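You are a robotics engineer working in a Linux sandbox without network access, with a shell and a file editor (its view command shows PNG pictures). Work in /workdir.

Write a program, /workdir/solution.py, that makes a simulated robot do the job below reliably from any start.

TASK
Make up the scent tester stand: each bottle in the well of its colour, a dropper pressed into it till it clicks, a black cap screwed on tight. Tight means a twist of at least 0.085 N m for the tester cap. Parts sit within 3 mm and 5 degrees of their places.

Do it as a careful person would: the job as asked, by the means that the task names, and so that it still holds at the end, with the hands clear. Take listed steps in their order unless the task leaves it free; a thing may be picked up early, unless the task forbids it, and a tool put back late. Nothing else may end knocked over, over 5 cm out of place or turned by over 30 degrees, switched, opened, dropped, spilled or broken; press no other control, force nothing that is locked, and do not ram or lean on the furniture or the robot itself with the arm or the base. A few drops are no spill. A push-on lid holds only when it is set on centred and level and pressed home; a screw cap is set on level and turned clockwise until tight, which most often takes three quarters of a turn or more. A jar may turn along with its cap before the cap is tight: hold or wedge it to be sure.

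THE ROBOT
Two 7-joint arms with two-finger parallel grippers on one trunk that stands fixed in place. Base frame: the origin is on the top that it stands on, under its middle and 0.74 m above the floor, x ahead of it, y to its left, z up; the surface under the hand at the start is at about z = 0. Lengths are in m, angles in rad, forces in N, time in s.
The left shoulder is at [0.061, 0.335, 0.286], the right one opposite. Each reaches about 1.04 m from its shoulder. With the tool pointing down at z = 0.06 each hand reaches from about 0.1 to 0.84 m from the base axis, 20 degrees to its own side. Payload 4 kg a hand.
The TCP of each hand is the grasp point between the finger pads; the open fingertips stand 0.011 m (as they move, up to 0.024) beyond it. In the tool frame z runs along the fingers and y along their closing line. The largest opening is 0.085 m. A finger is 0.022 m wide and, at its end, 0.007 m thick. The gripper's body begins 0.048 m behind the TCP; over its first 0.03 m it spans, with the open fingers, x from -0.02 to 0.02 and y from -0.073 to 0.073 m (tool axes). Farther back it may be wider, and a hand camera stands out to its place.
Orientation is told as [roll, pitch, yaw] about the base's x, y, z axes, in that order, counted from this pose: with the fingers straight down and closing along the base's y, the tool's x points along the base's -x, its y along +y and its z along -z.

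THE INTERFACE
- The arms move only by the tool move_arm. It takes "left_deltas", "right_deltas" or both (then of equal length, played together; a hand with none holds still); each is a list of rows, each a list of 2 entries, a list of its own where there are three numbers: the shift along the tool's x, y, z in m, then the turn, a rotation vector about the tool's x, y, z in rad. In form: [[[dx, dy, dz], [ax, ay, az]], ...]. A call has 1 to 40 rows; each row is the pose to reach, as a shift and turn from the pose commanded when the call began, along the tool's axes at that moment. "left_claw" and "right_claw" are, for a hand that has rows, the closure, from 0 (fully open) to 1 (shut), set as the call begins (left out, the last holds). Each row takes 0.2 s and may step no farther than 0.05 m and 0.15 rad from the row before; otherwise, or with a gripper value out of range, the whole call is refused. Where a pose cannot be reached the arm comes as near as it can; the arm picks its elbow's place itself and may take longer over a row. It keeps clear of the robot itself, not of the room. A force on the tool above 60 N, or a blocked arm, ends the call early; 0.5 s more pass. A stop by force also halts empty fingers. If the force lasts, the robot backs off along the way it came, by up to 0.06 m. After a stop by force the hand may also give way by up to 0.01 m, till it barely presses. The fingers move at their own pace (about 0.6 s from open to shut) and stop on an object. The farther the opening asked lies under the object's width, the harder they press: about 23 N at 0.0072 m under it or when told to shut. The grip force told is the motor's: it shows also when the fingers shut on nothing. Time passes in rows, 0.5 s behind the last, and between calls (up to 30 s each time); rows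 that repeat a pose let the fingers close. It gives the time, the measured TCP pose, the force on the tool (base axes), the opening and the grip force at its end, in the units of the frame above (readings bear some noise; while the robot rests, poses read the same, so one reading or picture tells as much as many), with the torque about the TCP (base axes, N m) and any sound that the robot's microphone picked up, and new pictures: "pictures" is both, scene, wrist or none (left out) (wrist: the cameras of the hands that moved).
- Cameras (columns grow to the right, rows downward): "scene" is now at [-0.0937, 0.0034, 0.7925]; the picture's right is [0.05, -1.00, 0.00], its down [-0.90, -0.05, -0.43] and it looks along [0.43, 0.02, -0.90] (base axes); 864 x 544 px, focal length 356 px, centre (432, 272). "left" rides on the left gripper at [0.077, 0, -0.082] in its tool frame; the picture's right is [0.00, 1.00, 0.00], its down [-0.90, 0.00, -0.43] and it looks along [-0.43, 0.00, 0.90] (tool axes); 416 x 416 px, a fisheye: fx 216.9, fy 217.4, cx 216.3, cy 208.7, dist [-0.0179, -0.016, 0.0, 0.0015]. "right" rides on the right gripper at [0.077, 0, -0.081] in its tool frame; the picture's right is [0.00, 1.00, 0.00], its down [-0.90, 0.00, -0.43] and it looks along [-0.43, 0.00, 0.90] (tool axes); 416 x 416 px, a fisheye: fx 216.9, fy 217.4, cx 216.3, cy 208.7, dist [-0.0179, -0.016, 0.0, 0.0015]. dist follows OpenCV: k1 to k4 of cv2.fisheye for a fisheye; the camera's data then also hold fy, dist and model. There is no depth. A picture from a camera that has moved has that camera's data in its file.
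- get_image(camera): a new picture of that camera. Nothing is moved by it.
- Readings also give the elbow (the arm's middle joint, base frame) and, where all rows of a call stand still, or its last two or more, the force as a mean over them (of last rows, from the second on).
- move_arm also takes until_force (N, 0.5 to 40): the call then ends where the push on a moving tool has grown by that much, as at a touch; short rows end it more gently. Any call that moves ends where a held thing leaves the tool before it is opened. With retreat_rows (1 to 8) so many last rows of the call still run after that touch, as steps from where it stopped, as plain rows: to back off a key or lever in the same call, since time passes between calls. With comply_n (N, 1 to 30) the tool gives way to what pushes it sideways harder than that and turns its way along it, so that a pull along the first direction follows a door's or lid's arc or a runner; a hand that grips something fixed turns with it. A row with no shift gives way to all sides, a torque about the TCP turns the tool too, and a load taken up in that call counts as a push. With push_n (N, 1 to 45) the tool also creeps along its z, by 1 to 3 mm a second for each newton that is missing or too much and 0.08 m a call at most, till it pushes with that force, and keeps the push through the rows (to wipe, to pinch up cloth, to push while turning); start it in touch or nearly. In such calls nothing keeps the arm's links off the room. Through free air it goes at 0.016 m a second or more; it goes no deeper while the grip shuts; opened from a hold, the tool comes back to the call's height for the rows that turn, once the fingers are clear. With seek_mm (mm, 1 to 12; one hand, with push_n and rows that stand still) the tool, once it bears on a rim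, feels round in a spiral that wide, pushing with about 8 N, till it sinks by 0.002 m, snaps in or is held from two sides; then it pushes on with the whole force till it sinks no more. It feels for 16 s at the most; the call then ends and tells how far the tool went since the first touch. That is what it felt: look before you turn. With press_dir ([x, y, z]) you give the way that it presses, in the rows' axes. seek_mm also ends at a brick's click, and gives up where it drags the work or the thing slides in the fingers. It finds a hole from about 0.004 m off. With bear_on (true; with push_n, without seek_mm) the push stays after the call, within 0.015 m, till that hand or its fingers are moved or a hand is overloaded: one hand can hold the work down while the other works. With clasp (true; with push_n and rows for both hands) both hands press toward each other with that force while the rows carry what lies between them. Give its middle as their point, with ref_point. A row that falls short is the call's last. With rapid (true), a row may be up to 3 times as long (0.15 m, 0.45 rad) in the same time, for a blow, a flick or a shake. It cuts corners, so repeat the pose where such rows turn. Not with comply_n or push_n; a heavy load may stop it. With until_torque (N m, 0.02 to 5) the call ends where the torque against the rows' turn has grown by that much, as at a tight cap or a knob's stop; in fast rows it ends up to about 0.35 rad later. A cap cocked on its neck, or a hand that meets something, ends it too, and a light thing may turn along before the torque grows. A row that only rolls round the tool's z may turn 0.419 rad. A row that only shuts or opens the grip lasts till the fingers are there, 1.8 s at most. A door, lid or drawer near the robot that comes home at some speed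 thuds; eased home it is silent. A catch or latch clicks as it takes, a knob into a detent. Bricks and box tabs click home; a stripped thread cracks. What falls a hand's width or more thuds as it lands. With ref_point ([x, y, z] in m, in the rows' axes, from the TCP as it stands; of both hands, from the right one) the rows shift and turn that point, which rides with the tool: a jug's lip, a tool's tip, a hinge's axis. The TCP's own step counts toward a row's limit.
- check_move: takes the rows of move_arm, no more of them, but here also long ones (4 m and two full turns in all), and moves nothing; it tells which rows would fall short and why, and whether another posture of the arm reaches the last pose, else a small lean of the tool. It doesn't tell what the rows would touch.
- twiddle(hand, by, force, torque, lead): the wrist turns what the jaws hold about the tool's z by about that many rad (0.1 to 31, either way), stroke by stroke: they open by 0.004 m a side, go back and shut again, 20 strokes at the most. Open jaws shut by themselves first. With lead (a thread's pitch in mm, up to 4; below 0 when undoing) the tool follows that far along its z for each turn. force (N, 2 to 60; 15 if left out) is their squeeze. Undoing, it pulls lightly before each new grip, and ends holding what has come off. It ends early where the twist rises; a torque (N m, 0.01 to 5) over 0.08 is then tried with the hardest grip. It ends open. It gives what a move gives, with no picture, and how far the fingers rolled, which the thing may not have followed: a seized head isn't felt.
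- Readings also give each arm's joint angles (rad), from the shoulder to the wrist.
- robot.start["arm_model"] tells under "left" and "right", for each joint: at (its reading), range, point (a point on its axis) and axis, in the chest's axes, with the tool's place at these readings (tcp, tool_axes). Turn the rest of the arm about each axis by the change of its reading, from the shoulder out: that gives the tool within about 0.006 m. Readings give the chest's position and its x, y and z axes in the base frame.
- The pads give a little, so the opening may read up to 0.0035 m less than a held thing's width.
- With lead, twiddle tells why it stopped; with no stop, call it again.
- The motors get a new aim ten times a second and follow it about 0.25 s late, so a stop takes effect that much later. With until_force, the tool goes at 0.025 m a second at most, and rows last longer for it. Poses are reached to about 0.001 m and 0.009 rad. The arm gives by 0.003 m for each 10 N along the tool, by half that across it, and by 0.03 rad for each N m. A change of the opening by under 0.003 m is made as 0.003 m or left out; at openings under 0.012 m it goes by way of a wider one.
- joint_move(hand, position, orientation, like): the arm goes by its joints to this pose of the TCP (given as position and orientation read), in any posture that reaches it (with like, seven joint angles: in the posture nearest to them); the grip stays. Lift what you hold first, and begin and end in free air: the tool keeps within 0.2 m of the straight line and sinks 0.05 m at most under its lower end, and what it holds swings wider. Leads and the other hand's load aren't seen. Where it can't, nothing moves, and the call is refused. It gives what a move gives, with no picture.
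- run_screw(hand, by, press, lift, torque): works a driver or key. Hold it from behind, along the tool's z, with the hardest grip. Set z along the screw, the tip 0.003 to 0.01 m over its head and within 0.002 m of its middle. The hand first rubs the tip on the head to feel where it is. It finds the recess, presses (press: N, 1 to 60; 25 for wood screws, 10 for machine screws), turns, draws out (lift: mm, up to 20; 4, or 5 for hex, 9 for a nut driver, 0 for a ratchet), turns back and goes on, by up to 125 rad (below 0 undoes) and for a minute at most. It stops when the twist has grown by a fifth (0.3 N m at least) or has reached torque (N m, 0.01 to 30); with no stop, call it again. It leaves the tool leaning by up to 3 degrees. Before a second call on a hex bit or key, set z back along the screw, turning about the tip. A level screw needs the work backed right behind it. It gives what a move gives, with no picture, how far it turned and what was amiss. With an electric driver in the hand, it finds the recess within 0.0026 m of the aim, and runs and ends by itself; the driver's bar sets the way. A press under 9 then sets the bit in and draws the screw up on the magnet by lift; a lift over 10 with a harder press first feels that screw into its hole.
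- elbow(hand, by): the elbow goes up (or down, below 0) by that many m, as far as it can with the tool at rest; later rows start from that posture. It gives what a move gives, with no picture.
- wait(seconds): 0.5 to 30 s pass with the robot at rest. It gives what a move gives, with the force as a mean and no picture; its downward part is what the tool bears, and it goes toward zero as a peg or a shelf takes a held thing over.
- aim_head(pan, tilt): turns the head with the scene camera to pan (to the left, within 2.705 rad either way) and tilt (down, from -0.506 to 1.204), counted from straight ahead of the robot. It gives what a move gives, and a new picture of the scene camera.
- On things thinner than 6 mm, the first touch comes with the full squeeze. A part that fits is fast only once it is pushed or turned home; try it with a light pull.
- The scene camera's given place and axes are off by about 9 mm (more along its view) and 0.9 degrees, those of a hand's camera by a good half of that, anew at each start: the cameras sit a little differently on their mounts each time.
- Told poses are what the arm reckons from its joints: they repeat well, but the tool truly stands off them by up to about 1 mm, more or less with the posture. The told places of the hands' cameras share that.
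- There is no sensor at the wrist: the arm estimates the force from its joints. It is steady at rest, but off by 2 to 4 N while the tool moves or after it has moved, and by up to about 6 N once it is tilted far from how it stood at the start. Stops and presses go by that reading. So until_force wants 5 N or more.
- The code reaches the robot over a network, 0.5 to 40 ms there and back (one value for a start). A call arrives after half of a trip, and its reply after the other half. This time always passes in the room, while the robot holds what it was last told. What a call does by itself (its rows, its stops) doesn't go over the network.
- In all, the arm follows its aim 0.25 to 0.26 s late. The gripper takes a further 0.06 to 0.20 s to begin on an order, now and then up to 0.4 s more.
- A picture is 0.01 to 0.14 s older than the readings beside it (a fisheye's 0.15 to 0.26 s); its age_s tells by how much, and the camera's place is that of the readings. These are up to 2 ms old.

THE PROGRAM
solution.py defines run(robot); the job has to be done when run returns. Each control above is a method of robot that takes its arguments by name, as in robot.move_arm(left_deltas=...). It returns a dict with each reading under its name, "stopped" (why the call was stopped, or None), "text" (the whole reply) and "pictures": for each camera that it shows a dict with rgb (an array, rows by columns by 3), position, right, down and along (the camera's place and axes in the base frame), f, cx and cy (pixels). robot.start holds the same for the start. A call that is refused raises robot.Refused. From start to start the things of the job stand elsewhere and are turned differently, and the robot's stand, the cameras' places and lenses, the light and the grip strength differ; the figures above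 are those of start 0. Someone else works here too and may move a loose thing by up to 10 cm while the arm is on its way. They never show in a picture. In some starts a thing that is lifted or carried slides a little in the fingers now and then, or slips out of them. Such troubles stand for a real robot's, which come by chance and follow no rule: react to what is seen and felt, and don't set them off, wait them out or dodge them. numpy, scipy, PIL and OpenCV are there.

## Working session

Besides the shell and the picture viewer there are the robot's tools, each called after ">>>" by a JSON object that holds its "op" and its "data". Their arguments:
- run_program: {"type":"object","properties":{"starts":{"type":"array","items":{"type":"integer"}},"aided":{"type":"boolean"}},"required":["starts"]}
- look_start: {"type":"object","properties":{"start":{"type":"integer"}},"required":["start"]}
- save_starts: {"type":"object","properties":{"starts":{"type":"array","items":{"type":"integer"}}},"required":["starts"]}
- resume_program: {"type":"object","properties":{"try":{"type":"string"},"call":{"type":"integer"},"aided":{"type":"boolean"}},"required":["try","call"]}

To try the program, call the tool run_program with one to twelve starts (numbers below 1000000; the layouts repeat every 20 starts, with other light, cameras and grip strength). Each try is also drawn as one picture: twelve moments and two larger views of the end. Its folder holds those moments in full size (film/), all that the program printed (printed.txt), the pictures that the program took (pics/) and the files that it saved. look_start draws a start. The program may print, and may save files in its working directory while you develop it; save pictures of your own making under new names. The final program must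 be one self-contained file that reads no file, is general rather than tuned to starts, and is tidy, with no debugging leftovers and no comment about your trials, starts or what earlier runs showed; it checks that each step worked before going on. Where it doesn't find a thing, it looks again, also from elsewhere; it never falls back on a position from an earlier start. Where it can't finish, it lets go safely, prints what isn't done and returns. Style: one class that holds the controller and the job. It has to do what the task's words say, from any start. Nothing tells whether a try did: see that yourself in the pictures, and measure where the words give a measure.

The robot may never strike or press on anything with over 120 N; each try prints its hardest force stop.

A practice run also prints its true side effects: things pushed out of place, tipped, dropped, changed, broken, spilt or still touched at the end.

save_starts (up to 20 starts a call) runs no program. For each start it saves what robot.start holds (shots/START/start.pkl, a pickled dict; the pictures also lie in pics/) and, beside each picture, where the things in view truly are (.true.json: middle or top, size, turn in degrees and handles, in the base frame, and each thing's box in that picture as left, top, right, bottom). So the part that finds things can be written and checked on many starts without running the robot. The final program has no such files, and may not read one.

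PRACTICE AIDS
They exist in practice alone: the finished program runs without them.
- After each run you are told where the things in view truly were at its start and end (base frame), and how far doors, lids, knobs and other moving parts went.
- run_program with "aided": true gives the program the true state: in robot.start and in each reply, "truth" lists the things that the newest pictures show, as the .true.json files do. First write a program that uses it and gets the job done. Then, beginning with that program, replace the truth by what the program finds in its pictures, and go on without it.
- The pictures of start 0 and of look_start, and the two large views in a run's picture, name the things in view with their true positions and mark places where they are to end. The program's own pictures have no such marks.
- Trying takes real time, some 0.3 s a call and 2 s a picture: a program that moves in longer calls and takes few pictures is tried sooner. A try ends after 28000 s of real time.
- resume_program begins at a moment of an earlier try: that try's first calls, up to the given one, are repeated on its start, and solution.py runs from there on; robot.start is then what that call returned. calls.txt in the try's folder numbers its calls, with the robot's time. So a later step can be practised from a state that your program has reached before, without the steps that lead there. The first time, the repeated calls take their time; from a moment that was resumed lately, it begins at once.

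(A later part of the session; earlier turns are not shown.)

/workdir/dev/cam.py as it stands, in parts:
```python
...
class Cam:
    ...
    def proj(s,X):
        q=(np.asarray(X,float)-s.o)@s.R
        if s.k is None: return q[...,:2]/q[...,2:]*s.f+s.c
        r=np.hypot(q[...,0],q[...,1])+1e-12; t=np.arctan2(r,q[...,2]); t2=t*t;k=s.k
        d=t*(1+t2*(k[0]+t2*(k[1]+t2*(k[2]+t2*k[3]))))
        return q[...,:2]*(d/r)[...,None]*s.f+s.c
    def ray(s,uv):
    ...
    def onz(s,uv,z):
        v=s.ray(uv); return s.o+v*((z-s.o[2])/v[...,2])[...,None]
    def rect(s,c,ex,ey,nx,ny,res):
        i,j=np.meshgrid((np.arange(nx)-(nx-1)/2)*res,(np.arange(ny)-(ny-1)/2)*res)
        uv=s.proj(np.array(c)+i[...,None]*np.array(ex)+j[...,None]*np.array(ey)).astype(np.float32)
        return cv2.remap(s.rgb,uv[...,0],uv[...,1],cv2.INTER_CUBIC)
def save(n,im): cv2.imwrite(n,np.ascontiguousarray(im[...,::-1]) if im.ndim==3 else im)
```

```bash
cd /workdir; cat > dev/lay.py <<'E'
import json,glob,numpy as np,cv2,pickle
def things(s):
    out=[]
    for f in ('scene','left','right'):
        for t in json.load(open(f'shots/{s}/pics/000_{f}.true.json'))['things']:
            if not any(t['name']==u['name'] and np.allclose(t['centre'],u['centre'],atol=.002) for u in out): out.append(t)
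    return out
if __name__=='__main__':
    ims=[]
    for s in range(20):
        im=np.full((215,400,3),255,np.uint8); k=300
        P=lambda p:(int(round(205-p[1]*k)),int(round(205-p[0]*k)))
        for c,r in(((0,0),.05),((.06,.33),.046),((.06,-.33),.046)): cv2.circle(im,P(c),int(r*k),(128,128,128),-1)
        T=things(s); cnt={}
        for t in T:
            c=np.array(t['centre'][:2]);a=np.radians(t['yaw']);u=np.array([np.cos(a),np.sin(a)]);v=np.array([-u[1],u[0]]);n=t['name']
            cnt[n]=cnt.get(n,0)+1
            if 'cap' in n: sx,sy,col=.035,.026,(0,0,0)
            elif 'insert' in n: sx,sy,col=.024,.015,(255,0,255)
            elif 'stand' in n or 'board' in n: sx,sy,col=t['size'][0],t['size'][1],(40,100,160)
            else: sx,sy,col=.03,.03,(0,160,0)
            cv2.fillConvexPoly(im,np.array([P(c+u*i*sx/2+v*j*sy/2) for i,j in((1,1),(1,-1),(-1,-1),(-1,1))]),col)
        cv2.putText(im,str(s),(3,15),0,.5,(0,0,255)); cv2.rectangle(im,(0,0),(399,214),(0,0,0)); ims.append(im)
        print(s,len(T),{k:v for k,v in cnt.items() if 'tester' not in k or 'cap' in k})
    cv2.imwrite('pics/lay.png',np.vstack([np.hstack(ims[i:i+4]) for i in range(0,20,4)]))
E
python3 dev/lay.py
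```

```text
0 16 {'dropper insert': 5, 'tester cap': 5}
1 16 {'dropper insert': 5, 'tester cap': 5}
2 16 {'dropper insert': 5, 'tester cap': 5}
3 16 {'dropper insert': 5, 'tester cap': 5}
4 16 {'dropper insert': 5, 'tester cap': 5}
5 16 {'dropper insert': 5, 'tester cap': 5}
6 16 {'dropper insert': 5, 'tester cap': 5}
7 16 {'dropper insert': 5, 'tester cap': 5}
8 16 {'dropper insert': 5, 'tester cap': 5}
9 16 {'dropper insert': 5, 'tester cap': 5}
10 16 {'dropper insert': 5, 'tester cap': 5}
11 16 {'dropper insert': 5, 'tester cap': 5}
12 16 {'dropper insert': 5, 'tester cap': 5}
13 16 {'dropper insert': 5, 'tester cap': 5}
14 16 {'dropper insert': 5, 'tester cap': 5}
15 16 {'dropper insert': 5, 'tester cap': 5}
16 16 {'dropper insert': 5, 'tester cap': 5}
17 16 {'dropper insert': 5, 'tester cap': 5}
18 16 {'dropper insert': 5, 'tester cap': 5}
19 16 {'dropper insert': 5, 'tester cap': 5}
```

View /workdir/pics/lay.png

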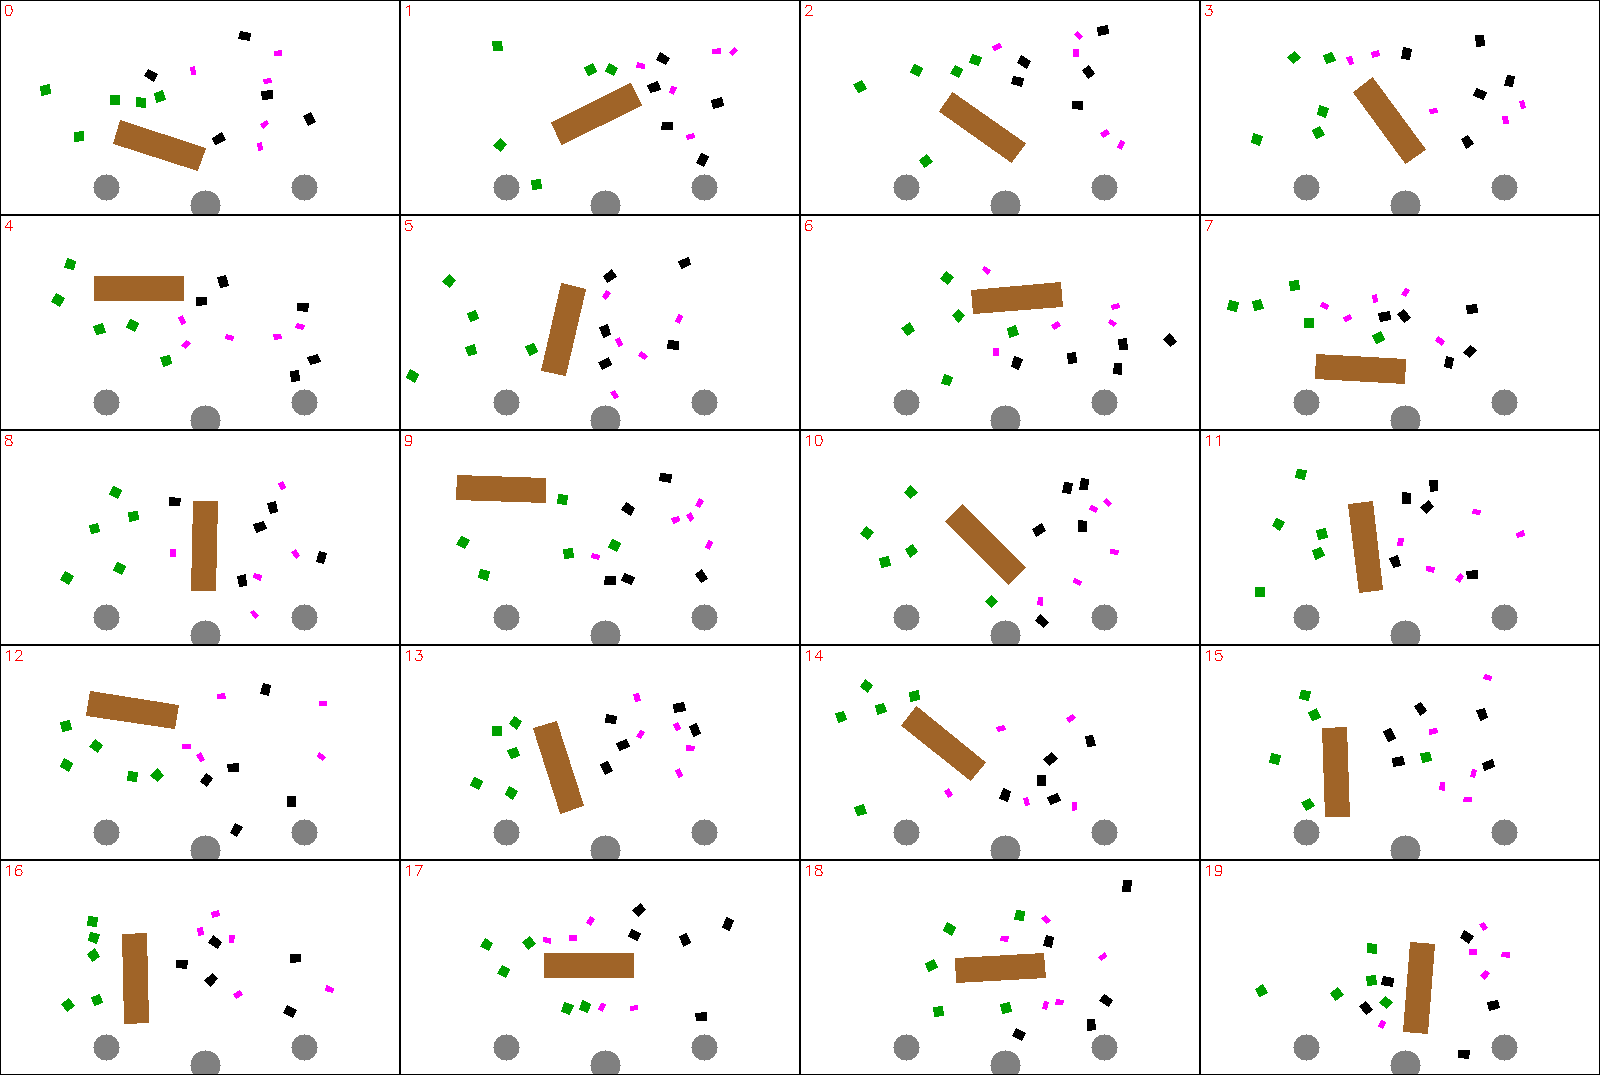

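```bash
cd /workdir; ls runs/003_start0/pics | grep png | tr '\n' ' '; echo; ls runs/004_start0/pics | grep png | tr '\n' ' '; echo; ls runs/005_start8/pics | grep png | tr '\n' ' '; cat dev/mont.py; python3 dev/mont.py pics/m.png 4 1 shots/{0,3,8,11,13,17}/pics/000_{left,right}.png
```

```text
000_left.png 000_right.png 000_scene.png 002_left.png 004_left.png 007_left.png 009_left.png 012_left.png 014_left.png 016_left.png 020_left.png 022_scene.png 024_right.png 026_right.png 030_right.png 032_right.png 036_right.png 040_right.png 043_right.png 
000_left.png 000_right.png 000_scene.png 015_left.png 017_left.png 022_left.png 024_left.png 028_left.png 029_scene.png 035_right.png 037_right.png 039_right.png 041_right.png 042_scene.png 
000_left.png 000_right.png 000_scene.png 005_left.png 007_left.png 009_left.png 012_left.png 014_left.png 016_left.png 020_left.png 022_left.png 024_left.png 026_left.png 031_left.png 038_right.png 040_right.png 043_right.png 045_right.png 047_right.png 050_right.png 053_right.png 055_right.png 058_right.png 060_right.png 065_right.png import sys,cv2,numpy as np
# mont.py out cols scale files...
out,cols,sc=sys.argv[1],int(sys.argv[2]),float(sys.argv[3])
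ims=[]
for f in sys.argv[4:]:
    box=None
    if '@' in f: f,b=f.split('@'); box=[int(x) for x in b.split(',')]
    im=cv2.imread(f)
    if box: im=im[box[1]:box[3],box[0]:box[2]]
    im=cv2.resize(im,None,fx=sc,fy=sc,interpolation=cv2.INTER_CUBIC if sc>1 else cv2.INTER_AREA)
    cv2.putText(im,f.split('/')[-1][:-4],(3,12),0,0.4,(0,0,255),1)
    ims.append(im)
H=max(i.shape[0] for i in ims);W=max(i.shape[1] for i in ims)
ims=[cv2.copyMakeBorder(i,0,H-i.shape[0],0,W-i.shape[1],0) for i in ims]
while len(ims)%cols: ims.append(ims[0]*0)
cv2.imwrite(out,np.vstack([np.hstack(ims[i:i+cols]) for i in range(0,len(ims),cols)]))
```

View /workdir/pics/m.png

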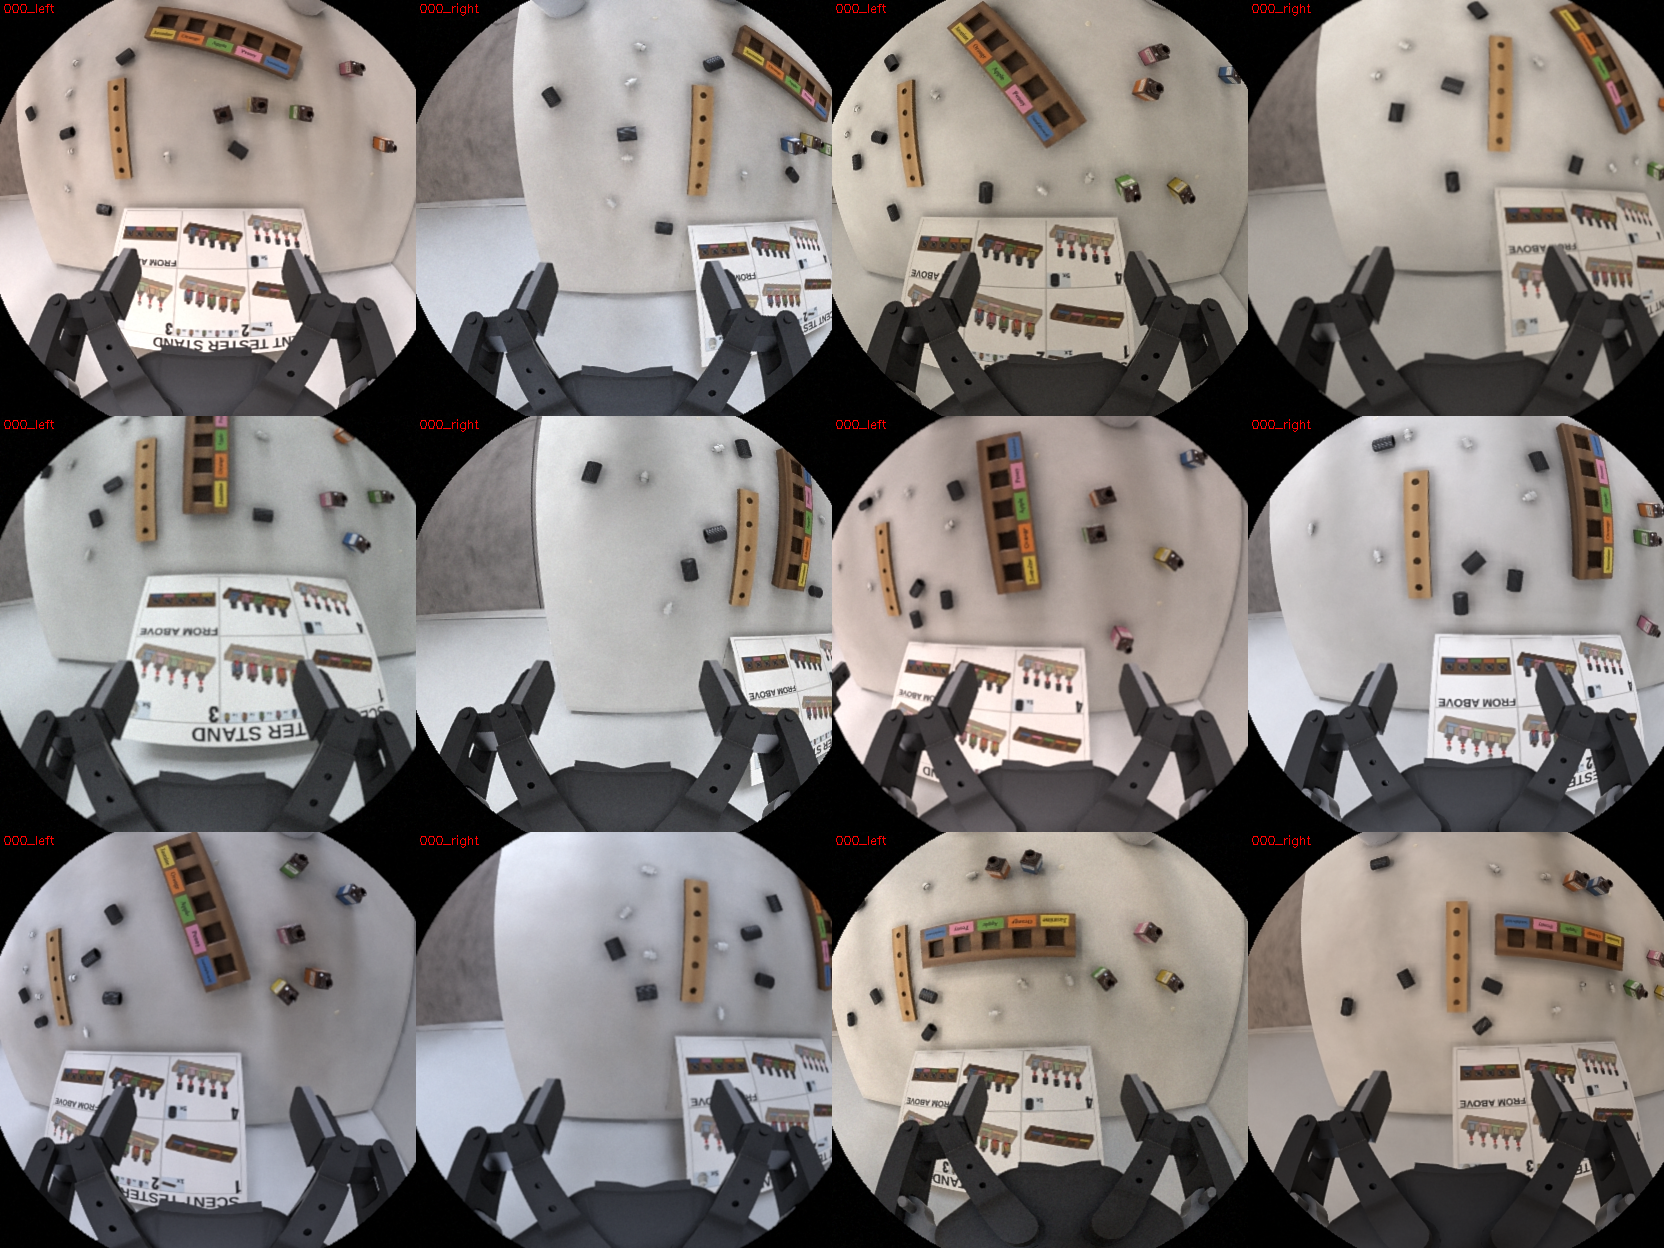

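```bash
cd /workdir; python3 dev/mont.py pics/m.png 4 1 runs/003_start0/pics/{007_left,012_left,016_left,020_left,026_right,030_right,032_right,040_right}.png runs/004_start0/pics/{017_left,024_left,037_right,041_right}.png; ls runs/007_start0/pics | grep png | tr '\n' ' '
```

```text
086_scene.png 100_right.png 104_left.png 106_left.png 107_right.png 109_right.png 112_left.png 113_scene.png 117_left.png 118_scene.png 121_left.png 122_scene.png 
```

View /workdir/pics/m.png

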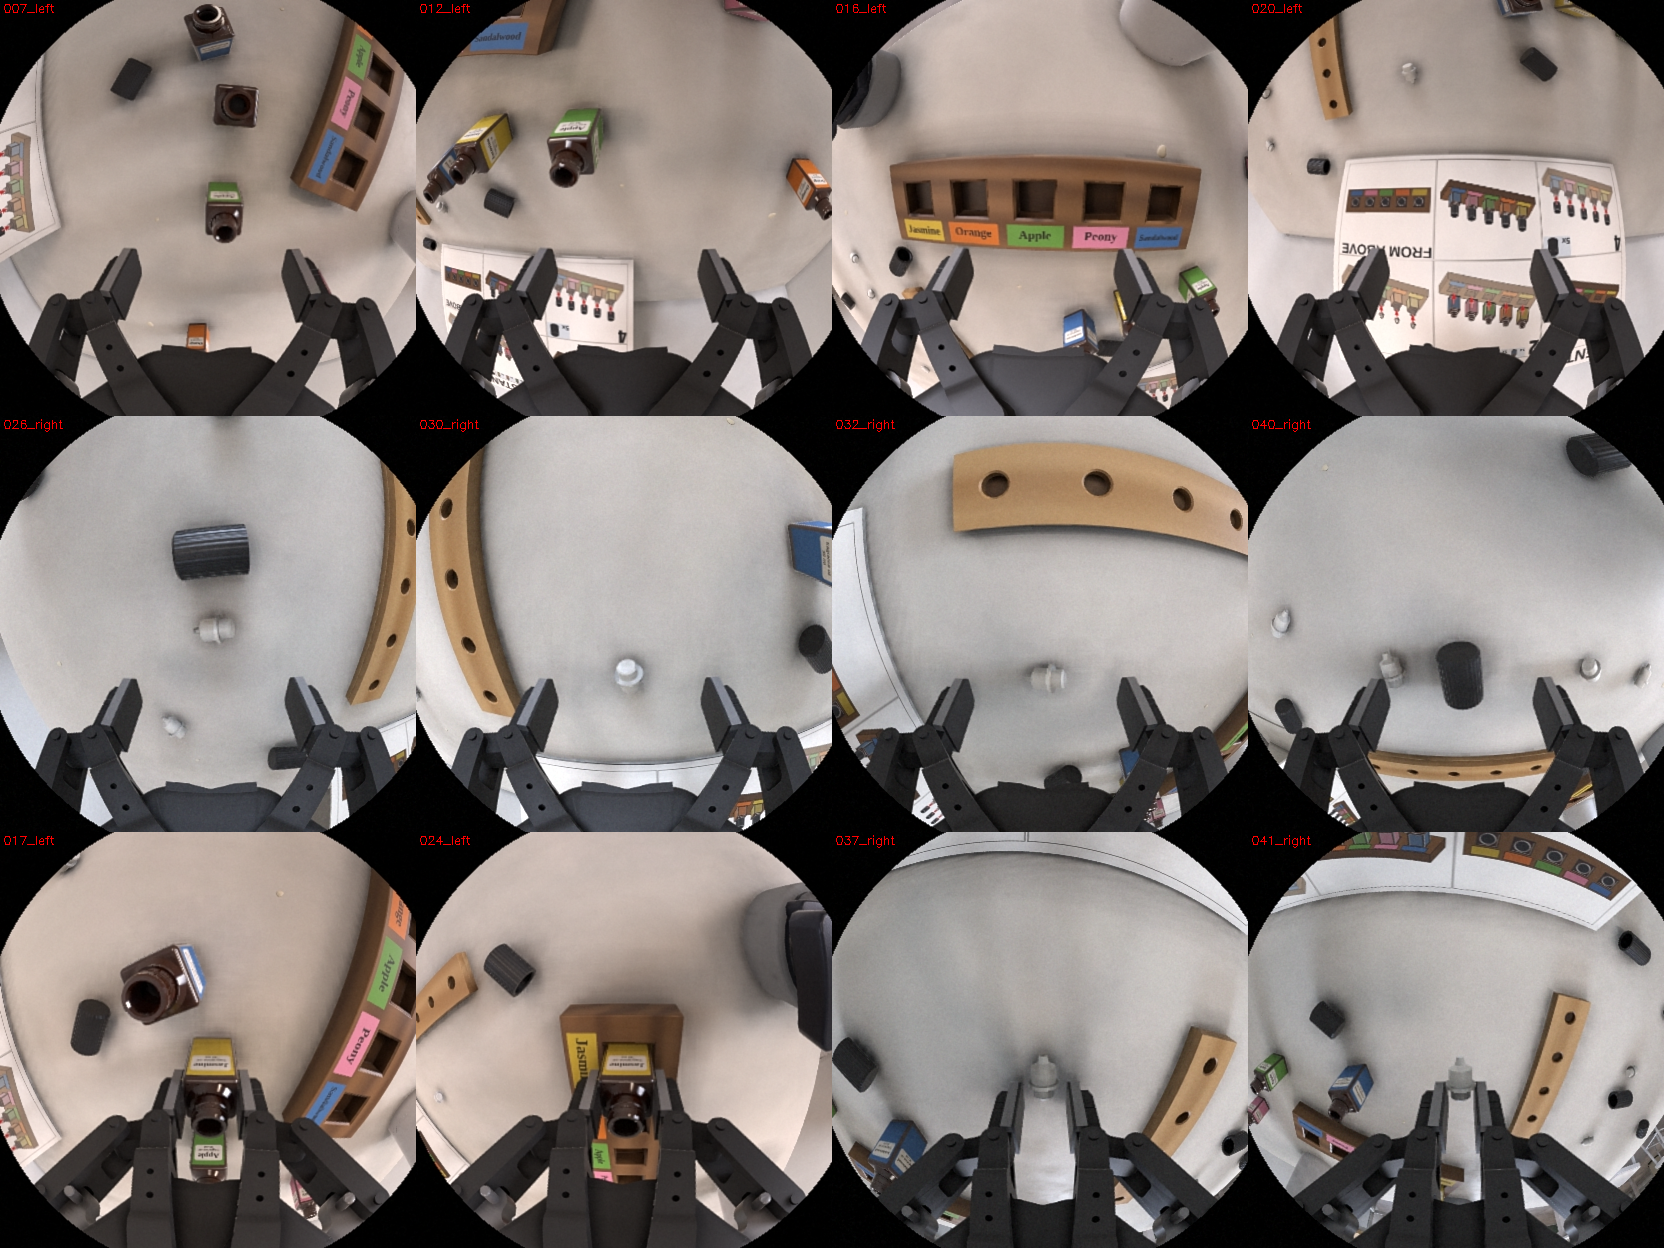

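```bash
cd /workdir; python3 dev/mont.py pics/m.png 4 1 runs/007_start0/pics/{100_right,104_left,106_left,107_right,109_right,112_left,117_left,121_left}.png;  python3 dev/mont.py pics/m2.png 2 2 runs/007_start0/pics/113_scene.png@232,60,632,360 runs/007_start0/pics/118_scene.png@232,100,632,400; python3 - <<'E'
import cv2,numpy as np
a=cv2.imread('/workdir/pics/m.png');b=cv2.imread('/workdir/pics/m2.png')
b=cv2.copyMakeBorder(b,0,0,0,a.shape[1]-b.shape[1],0)
cv2.imwrite('/workdir/pics/m.png',np.vstack([a,b]))
E
```

```text
(no output)
```

View /workdir/pics/m.png

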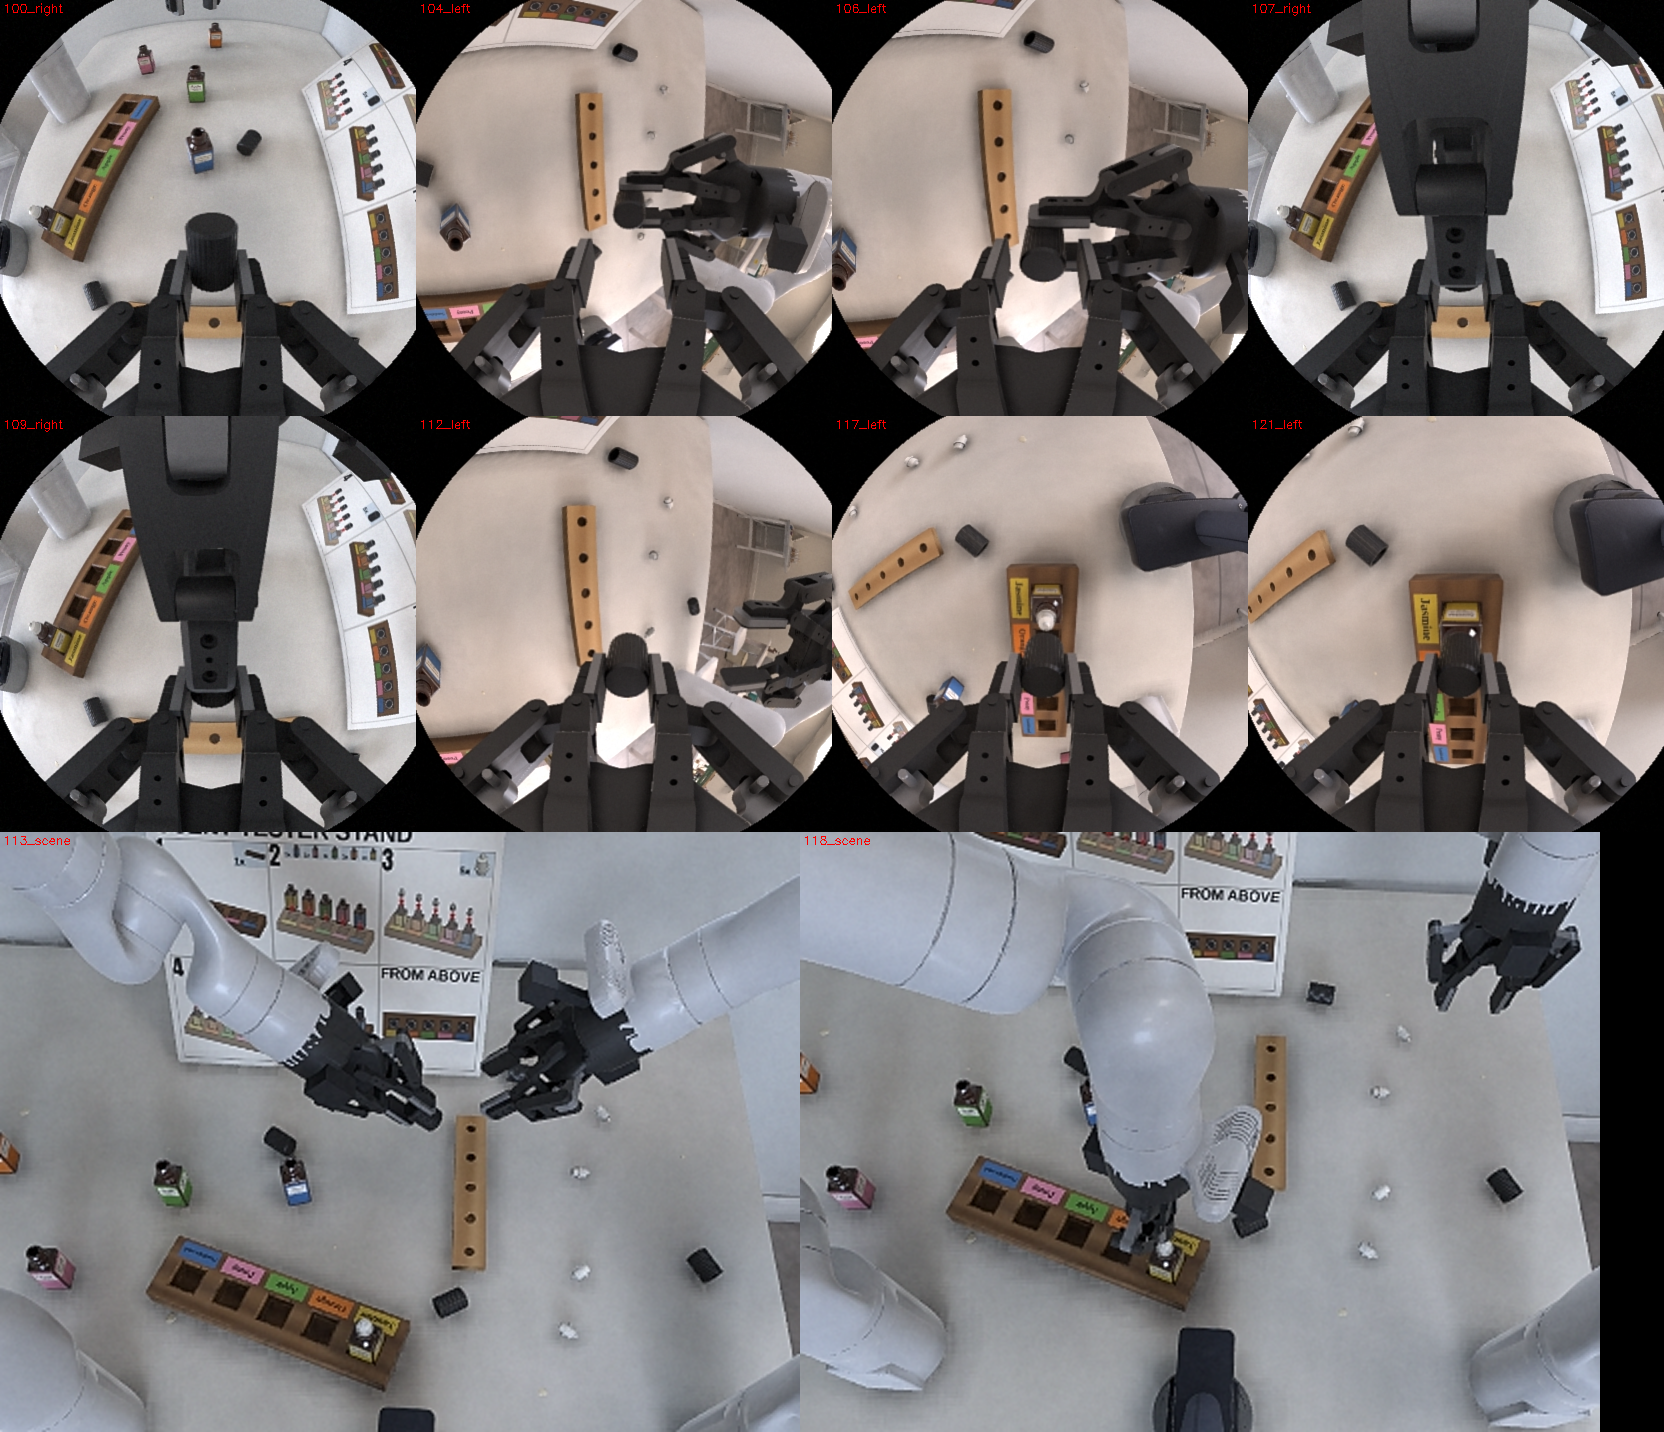

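```bash
cd /workdir; python3 dev/mont.py pics/m.png 3 0.64 shots/{1,4,5,6,8,9,10,12,14,15,18,19}/pics/000_scene.png; python3 - <<'E'
import sys; sys.path.insert(0,'dev')
from cam import *
import json
def C(f,dx=None):
    p=json.load(open(f+'.json')); p['rgb']=cv2.imread(f+'.png')[...,::-1]; return Cam(p,dx)
x=pickle.load(open('dev/cal.pkl','rb'))[0]
def tri(obs):
    A=np.zeros((3,3));b=np.zeros(3)
    for c,uv in obs:
        v=c.ray(np.array(uv,float)); M=np.eye(3)-np.outer(v,v); A+=M; b+=M@c.o
    return np.linalg.solve(A,b).round(3)
d='runs/007_start0/pics/'
s=C(d+'118_scene'); a=C(d+'117_left',x[3:9]); b=C(d+'121_left',x[3:9])
print(tri([(s,(421.5,349)),(a,(301,154)),(b,(1585-1248,594-416))]),tri([(s,(449,349)),(a,(290,96)),(b,(1580-1248,517-416))]))
for uv in ((409,388),(458,388),(433,412)): print(s.onz(np.array(uv,float),0.02).round(3))
E
```

```text
[0.07  0.032 0.082] [ 0.071 -0.021  0.093]
[0.001 0.056 0.02 ]
[ 0.007 -0.045  0.02 ]
[-0.042  0.004  0.02 ]
```

View /workdir/pics/m.png

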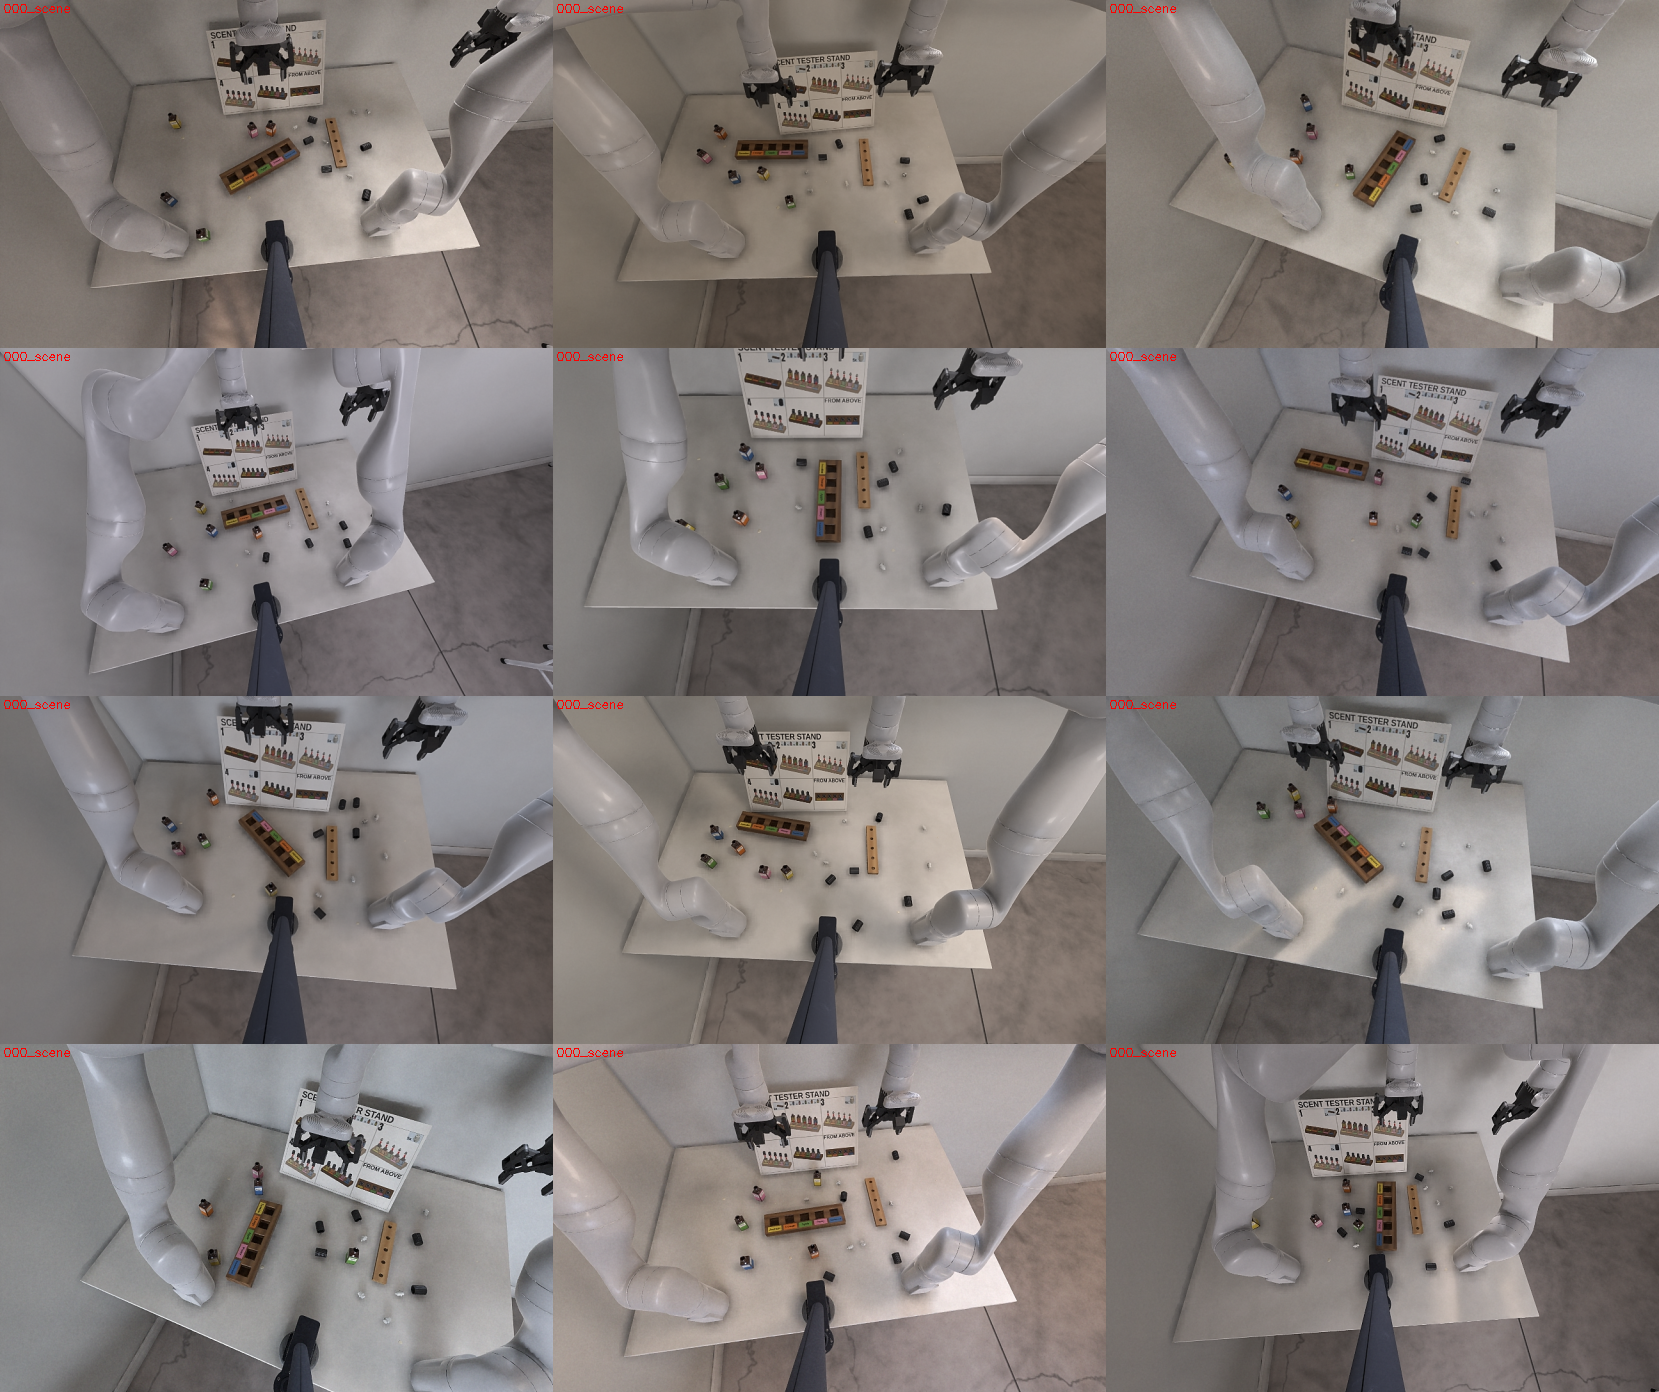

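```bash
cd /workdir; python3 - <<'E'
import sys; sys.path.insert(0,'dev')
from cam import *
import json
from scipy.optimize import least_squares
def C(f,dx=None):
    p=json.load(open(f+'.json')); p['rgb']=cv2.imread(f+'.png')[...,::-1]; return Cam(p,dx)
k=1/0.64
data={0:[(304,47),(488,55),(478,182),(322,176)],
 1:np.array([(206,30),(326,19),(323,106),(221,114)])*k,
 9:(np.array([(1378,375),(1496,390),(1473,476),(1371,462)])-(1106,348))*k,
 10:(np.array([(217,716),(345,722),(331,811),(226,804)])-(0,696))*k,
 14:(np.array([(1330,711),(1452,725),(1433,812),(1326,800)])-(1106,696))*k,
 15:(np.array([(301,1089),(433,1123),(391,1213),(281,1176)])-(0,1044))*k}
ims=[]
for s,uv in data.items():
    c=C(f'shots/{s}/pics/000_scene'); uv=np.array(uv,float)
    def pts(x):
        u=np.array([np.cos(x[2]),np.sin(x[2]),0]);v=np.array([u[1],-u[0],0]);up=u*np.sin(x[3])+np.array([0,0,np.cos(x[3])]);o=np.r_[x[:2],0]
        return np.array([o-v*x[4]/2+up*x[5],o+v*x[4]/2+up*x[5],o+v*x[4]/2,o-v*x[4]/2]),o,v,up
    r=least_squares(lambda x:(c.proj(pts(x)[0])-uv).ravel(),[.58,.1,0,.2,.42,.32])
    print(s,r.x.round(3),np.abs(r.fun).max().round(1))
    _,o,v,up=pts(r.x); ims.append(c.rect(o+up*.16,v,-up,500,400,.001))
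save('pics/m.png',np.vstack([np.hstack(ims[:3]),np.hstack(ims[3:])]))
for s,p in {1:(130,88),4:(685-553,95),5:(1287-1106,47),6:(150,480-348),9:(1282-1106,408-348),12:(683-553,771-696),14:(1268-1106,755-696),15:(212,1112-1044),19:(1262-1106,1145-1044)}.items():
    print(s,C(f'shots/{s}/pics/000_scene').onz(np.array(p)*k,0).round(2))
E
```

```text
0 [0.563 0.131 0.001 0.575 0.436 0.305] 1.2
1 [ 0.593 -0.054  0.025  0.611  0.446  0.314] 1.8
9 [0.544 0.003 0.053 0.705 0.419 0.309] 1.4
10 [0.485 0.045 0.011 0.606 0.437 0.307] 1.2
14 [ 0.57   0.135 -0.005  0.736  0.423  0.3  ] 2.3
15 [ 0.528  0.048 -0.03   0.565  0.415  0.305] 0.5
1 [0.78 0.59 0.  ]
4 [0.79 0.7  0.  ]
5 [0.78 0.82 0.  ]
6 [0.74 0.44 0.  ]
9 [0.75 0.7  0.  ]
12 [0.8  0.76 0.  ]
14 [0.77 0.66 0.  ]
15 [0.77 0.68 0.  ]
19 [0.67 0.54 0.  ]
```

View /workdir/pics/m.png

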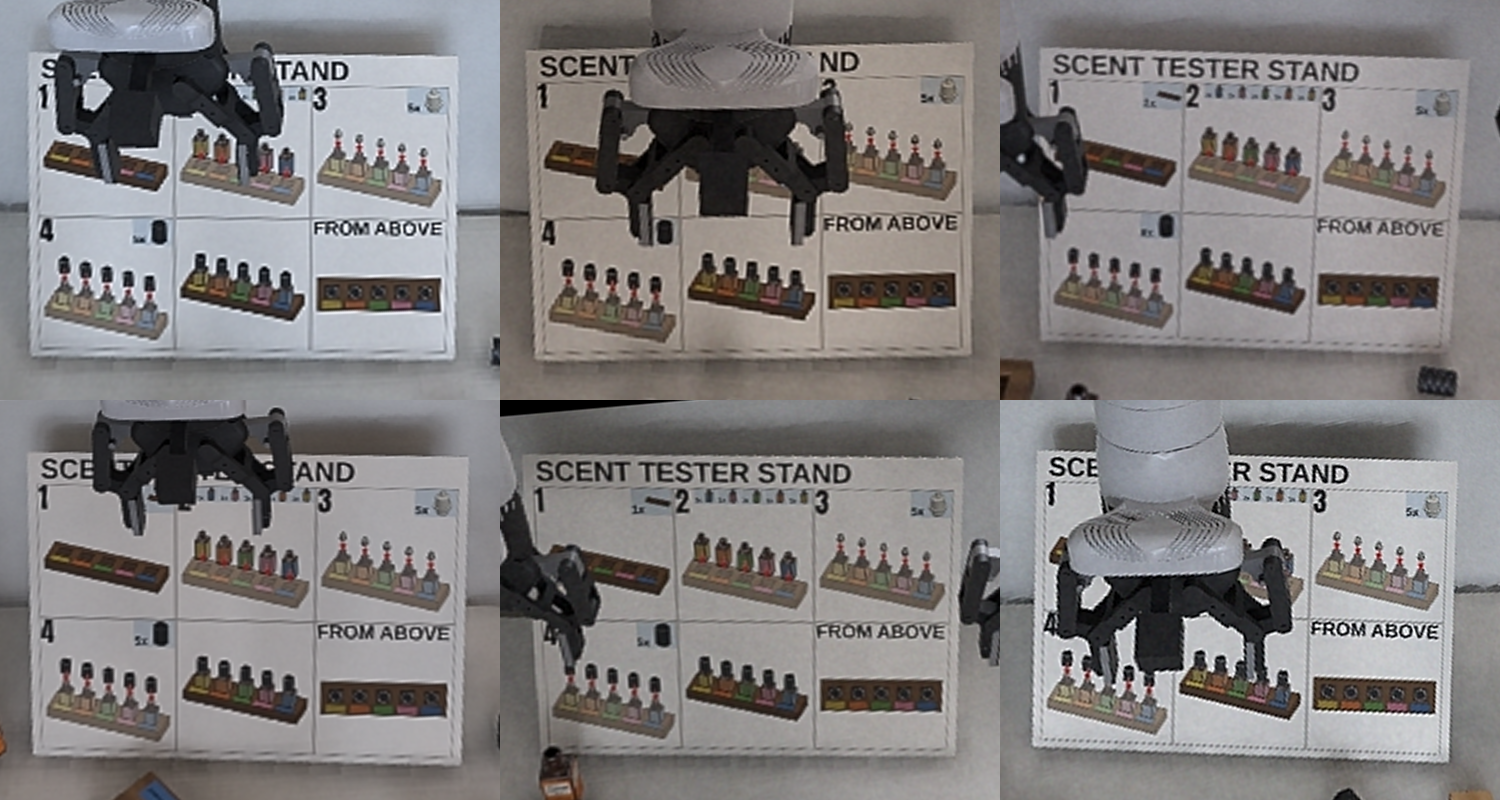

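```bash
cd /workdir; python3 - <<'E'
import sys; sys.path.insert(0,'dev')
from cam import *
import json
def C(f,dx=None):
    p=json.load(open(f+'.json')); p['rgb']=cv2.imread(f+'.png')[...,::-1]; return Cam(p,dx)
ims=[]
for s in range(20):
    c=C(f'shots/{s}/pics/000_scene')
    im=c.rect((.35,.1,0),(0,-1,0),(-1,0,0),400,280,.0045)
    for y in (.7,.8,.9,-.5,-.6): u=int(199.5-(y-.1)/.0045); im[::6,u]=(255,0,0)
    for x in (.5,.6,.7,.8): v=int(139.5-(x-.35)/.0045); im[v,::6]=(255,0,0)
    ims.append(im)
save('pics/m.png',np.vstack([np.hstack(ims[i:i+4]) for i in range(0,20,4)]))
E
```

```text
(no output)
```

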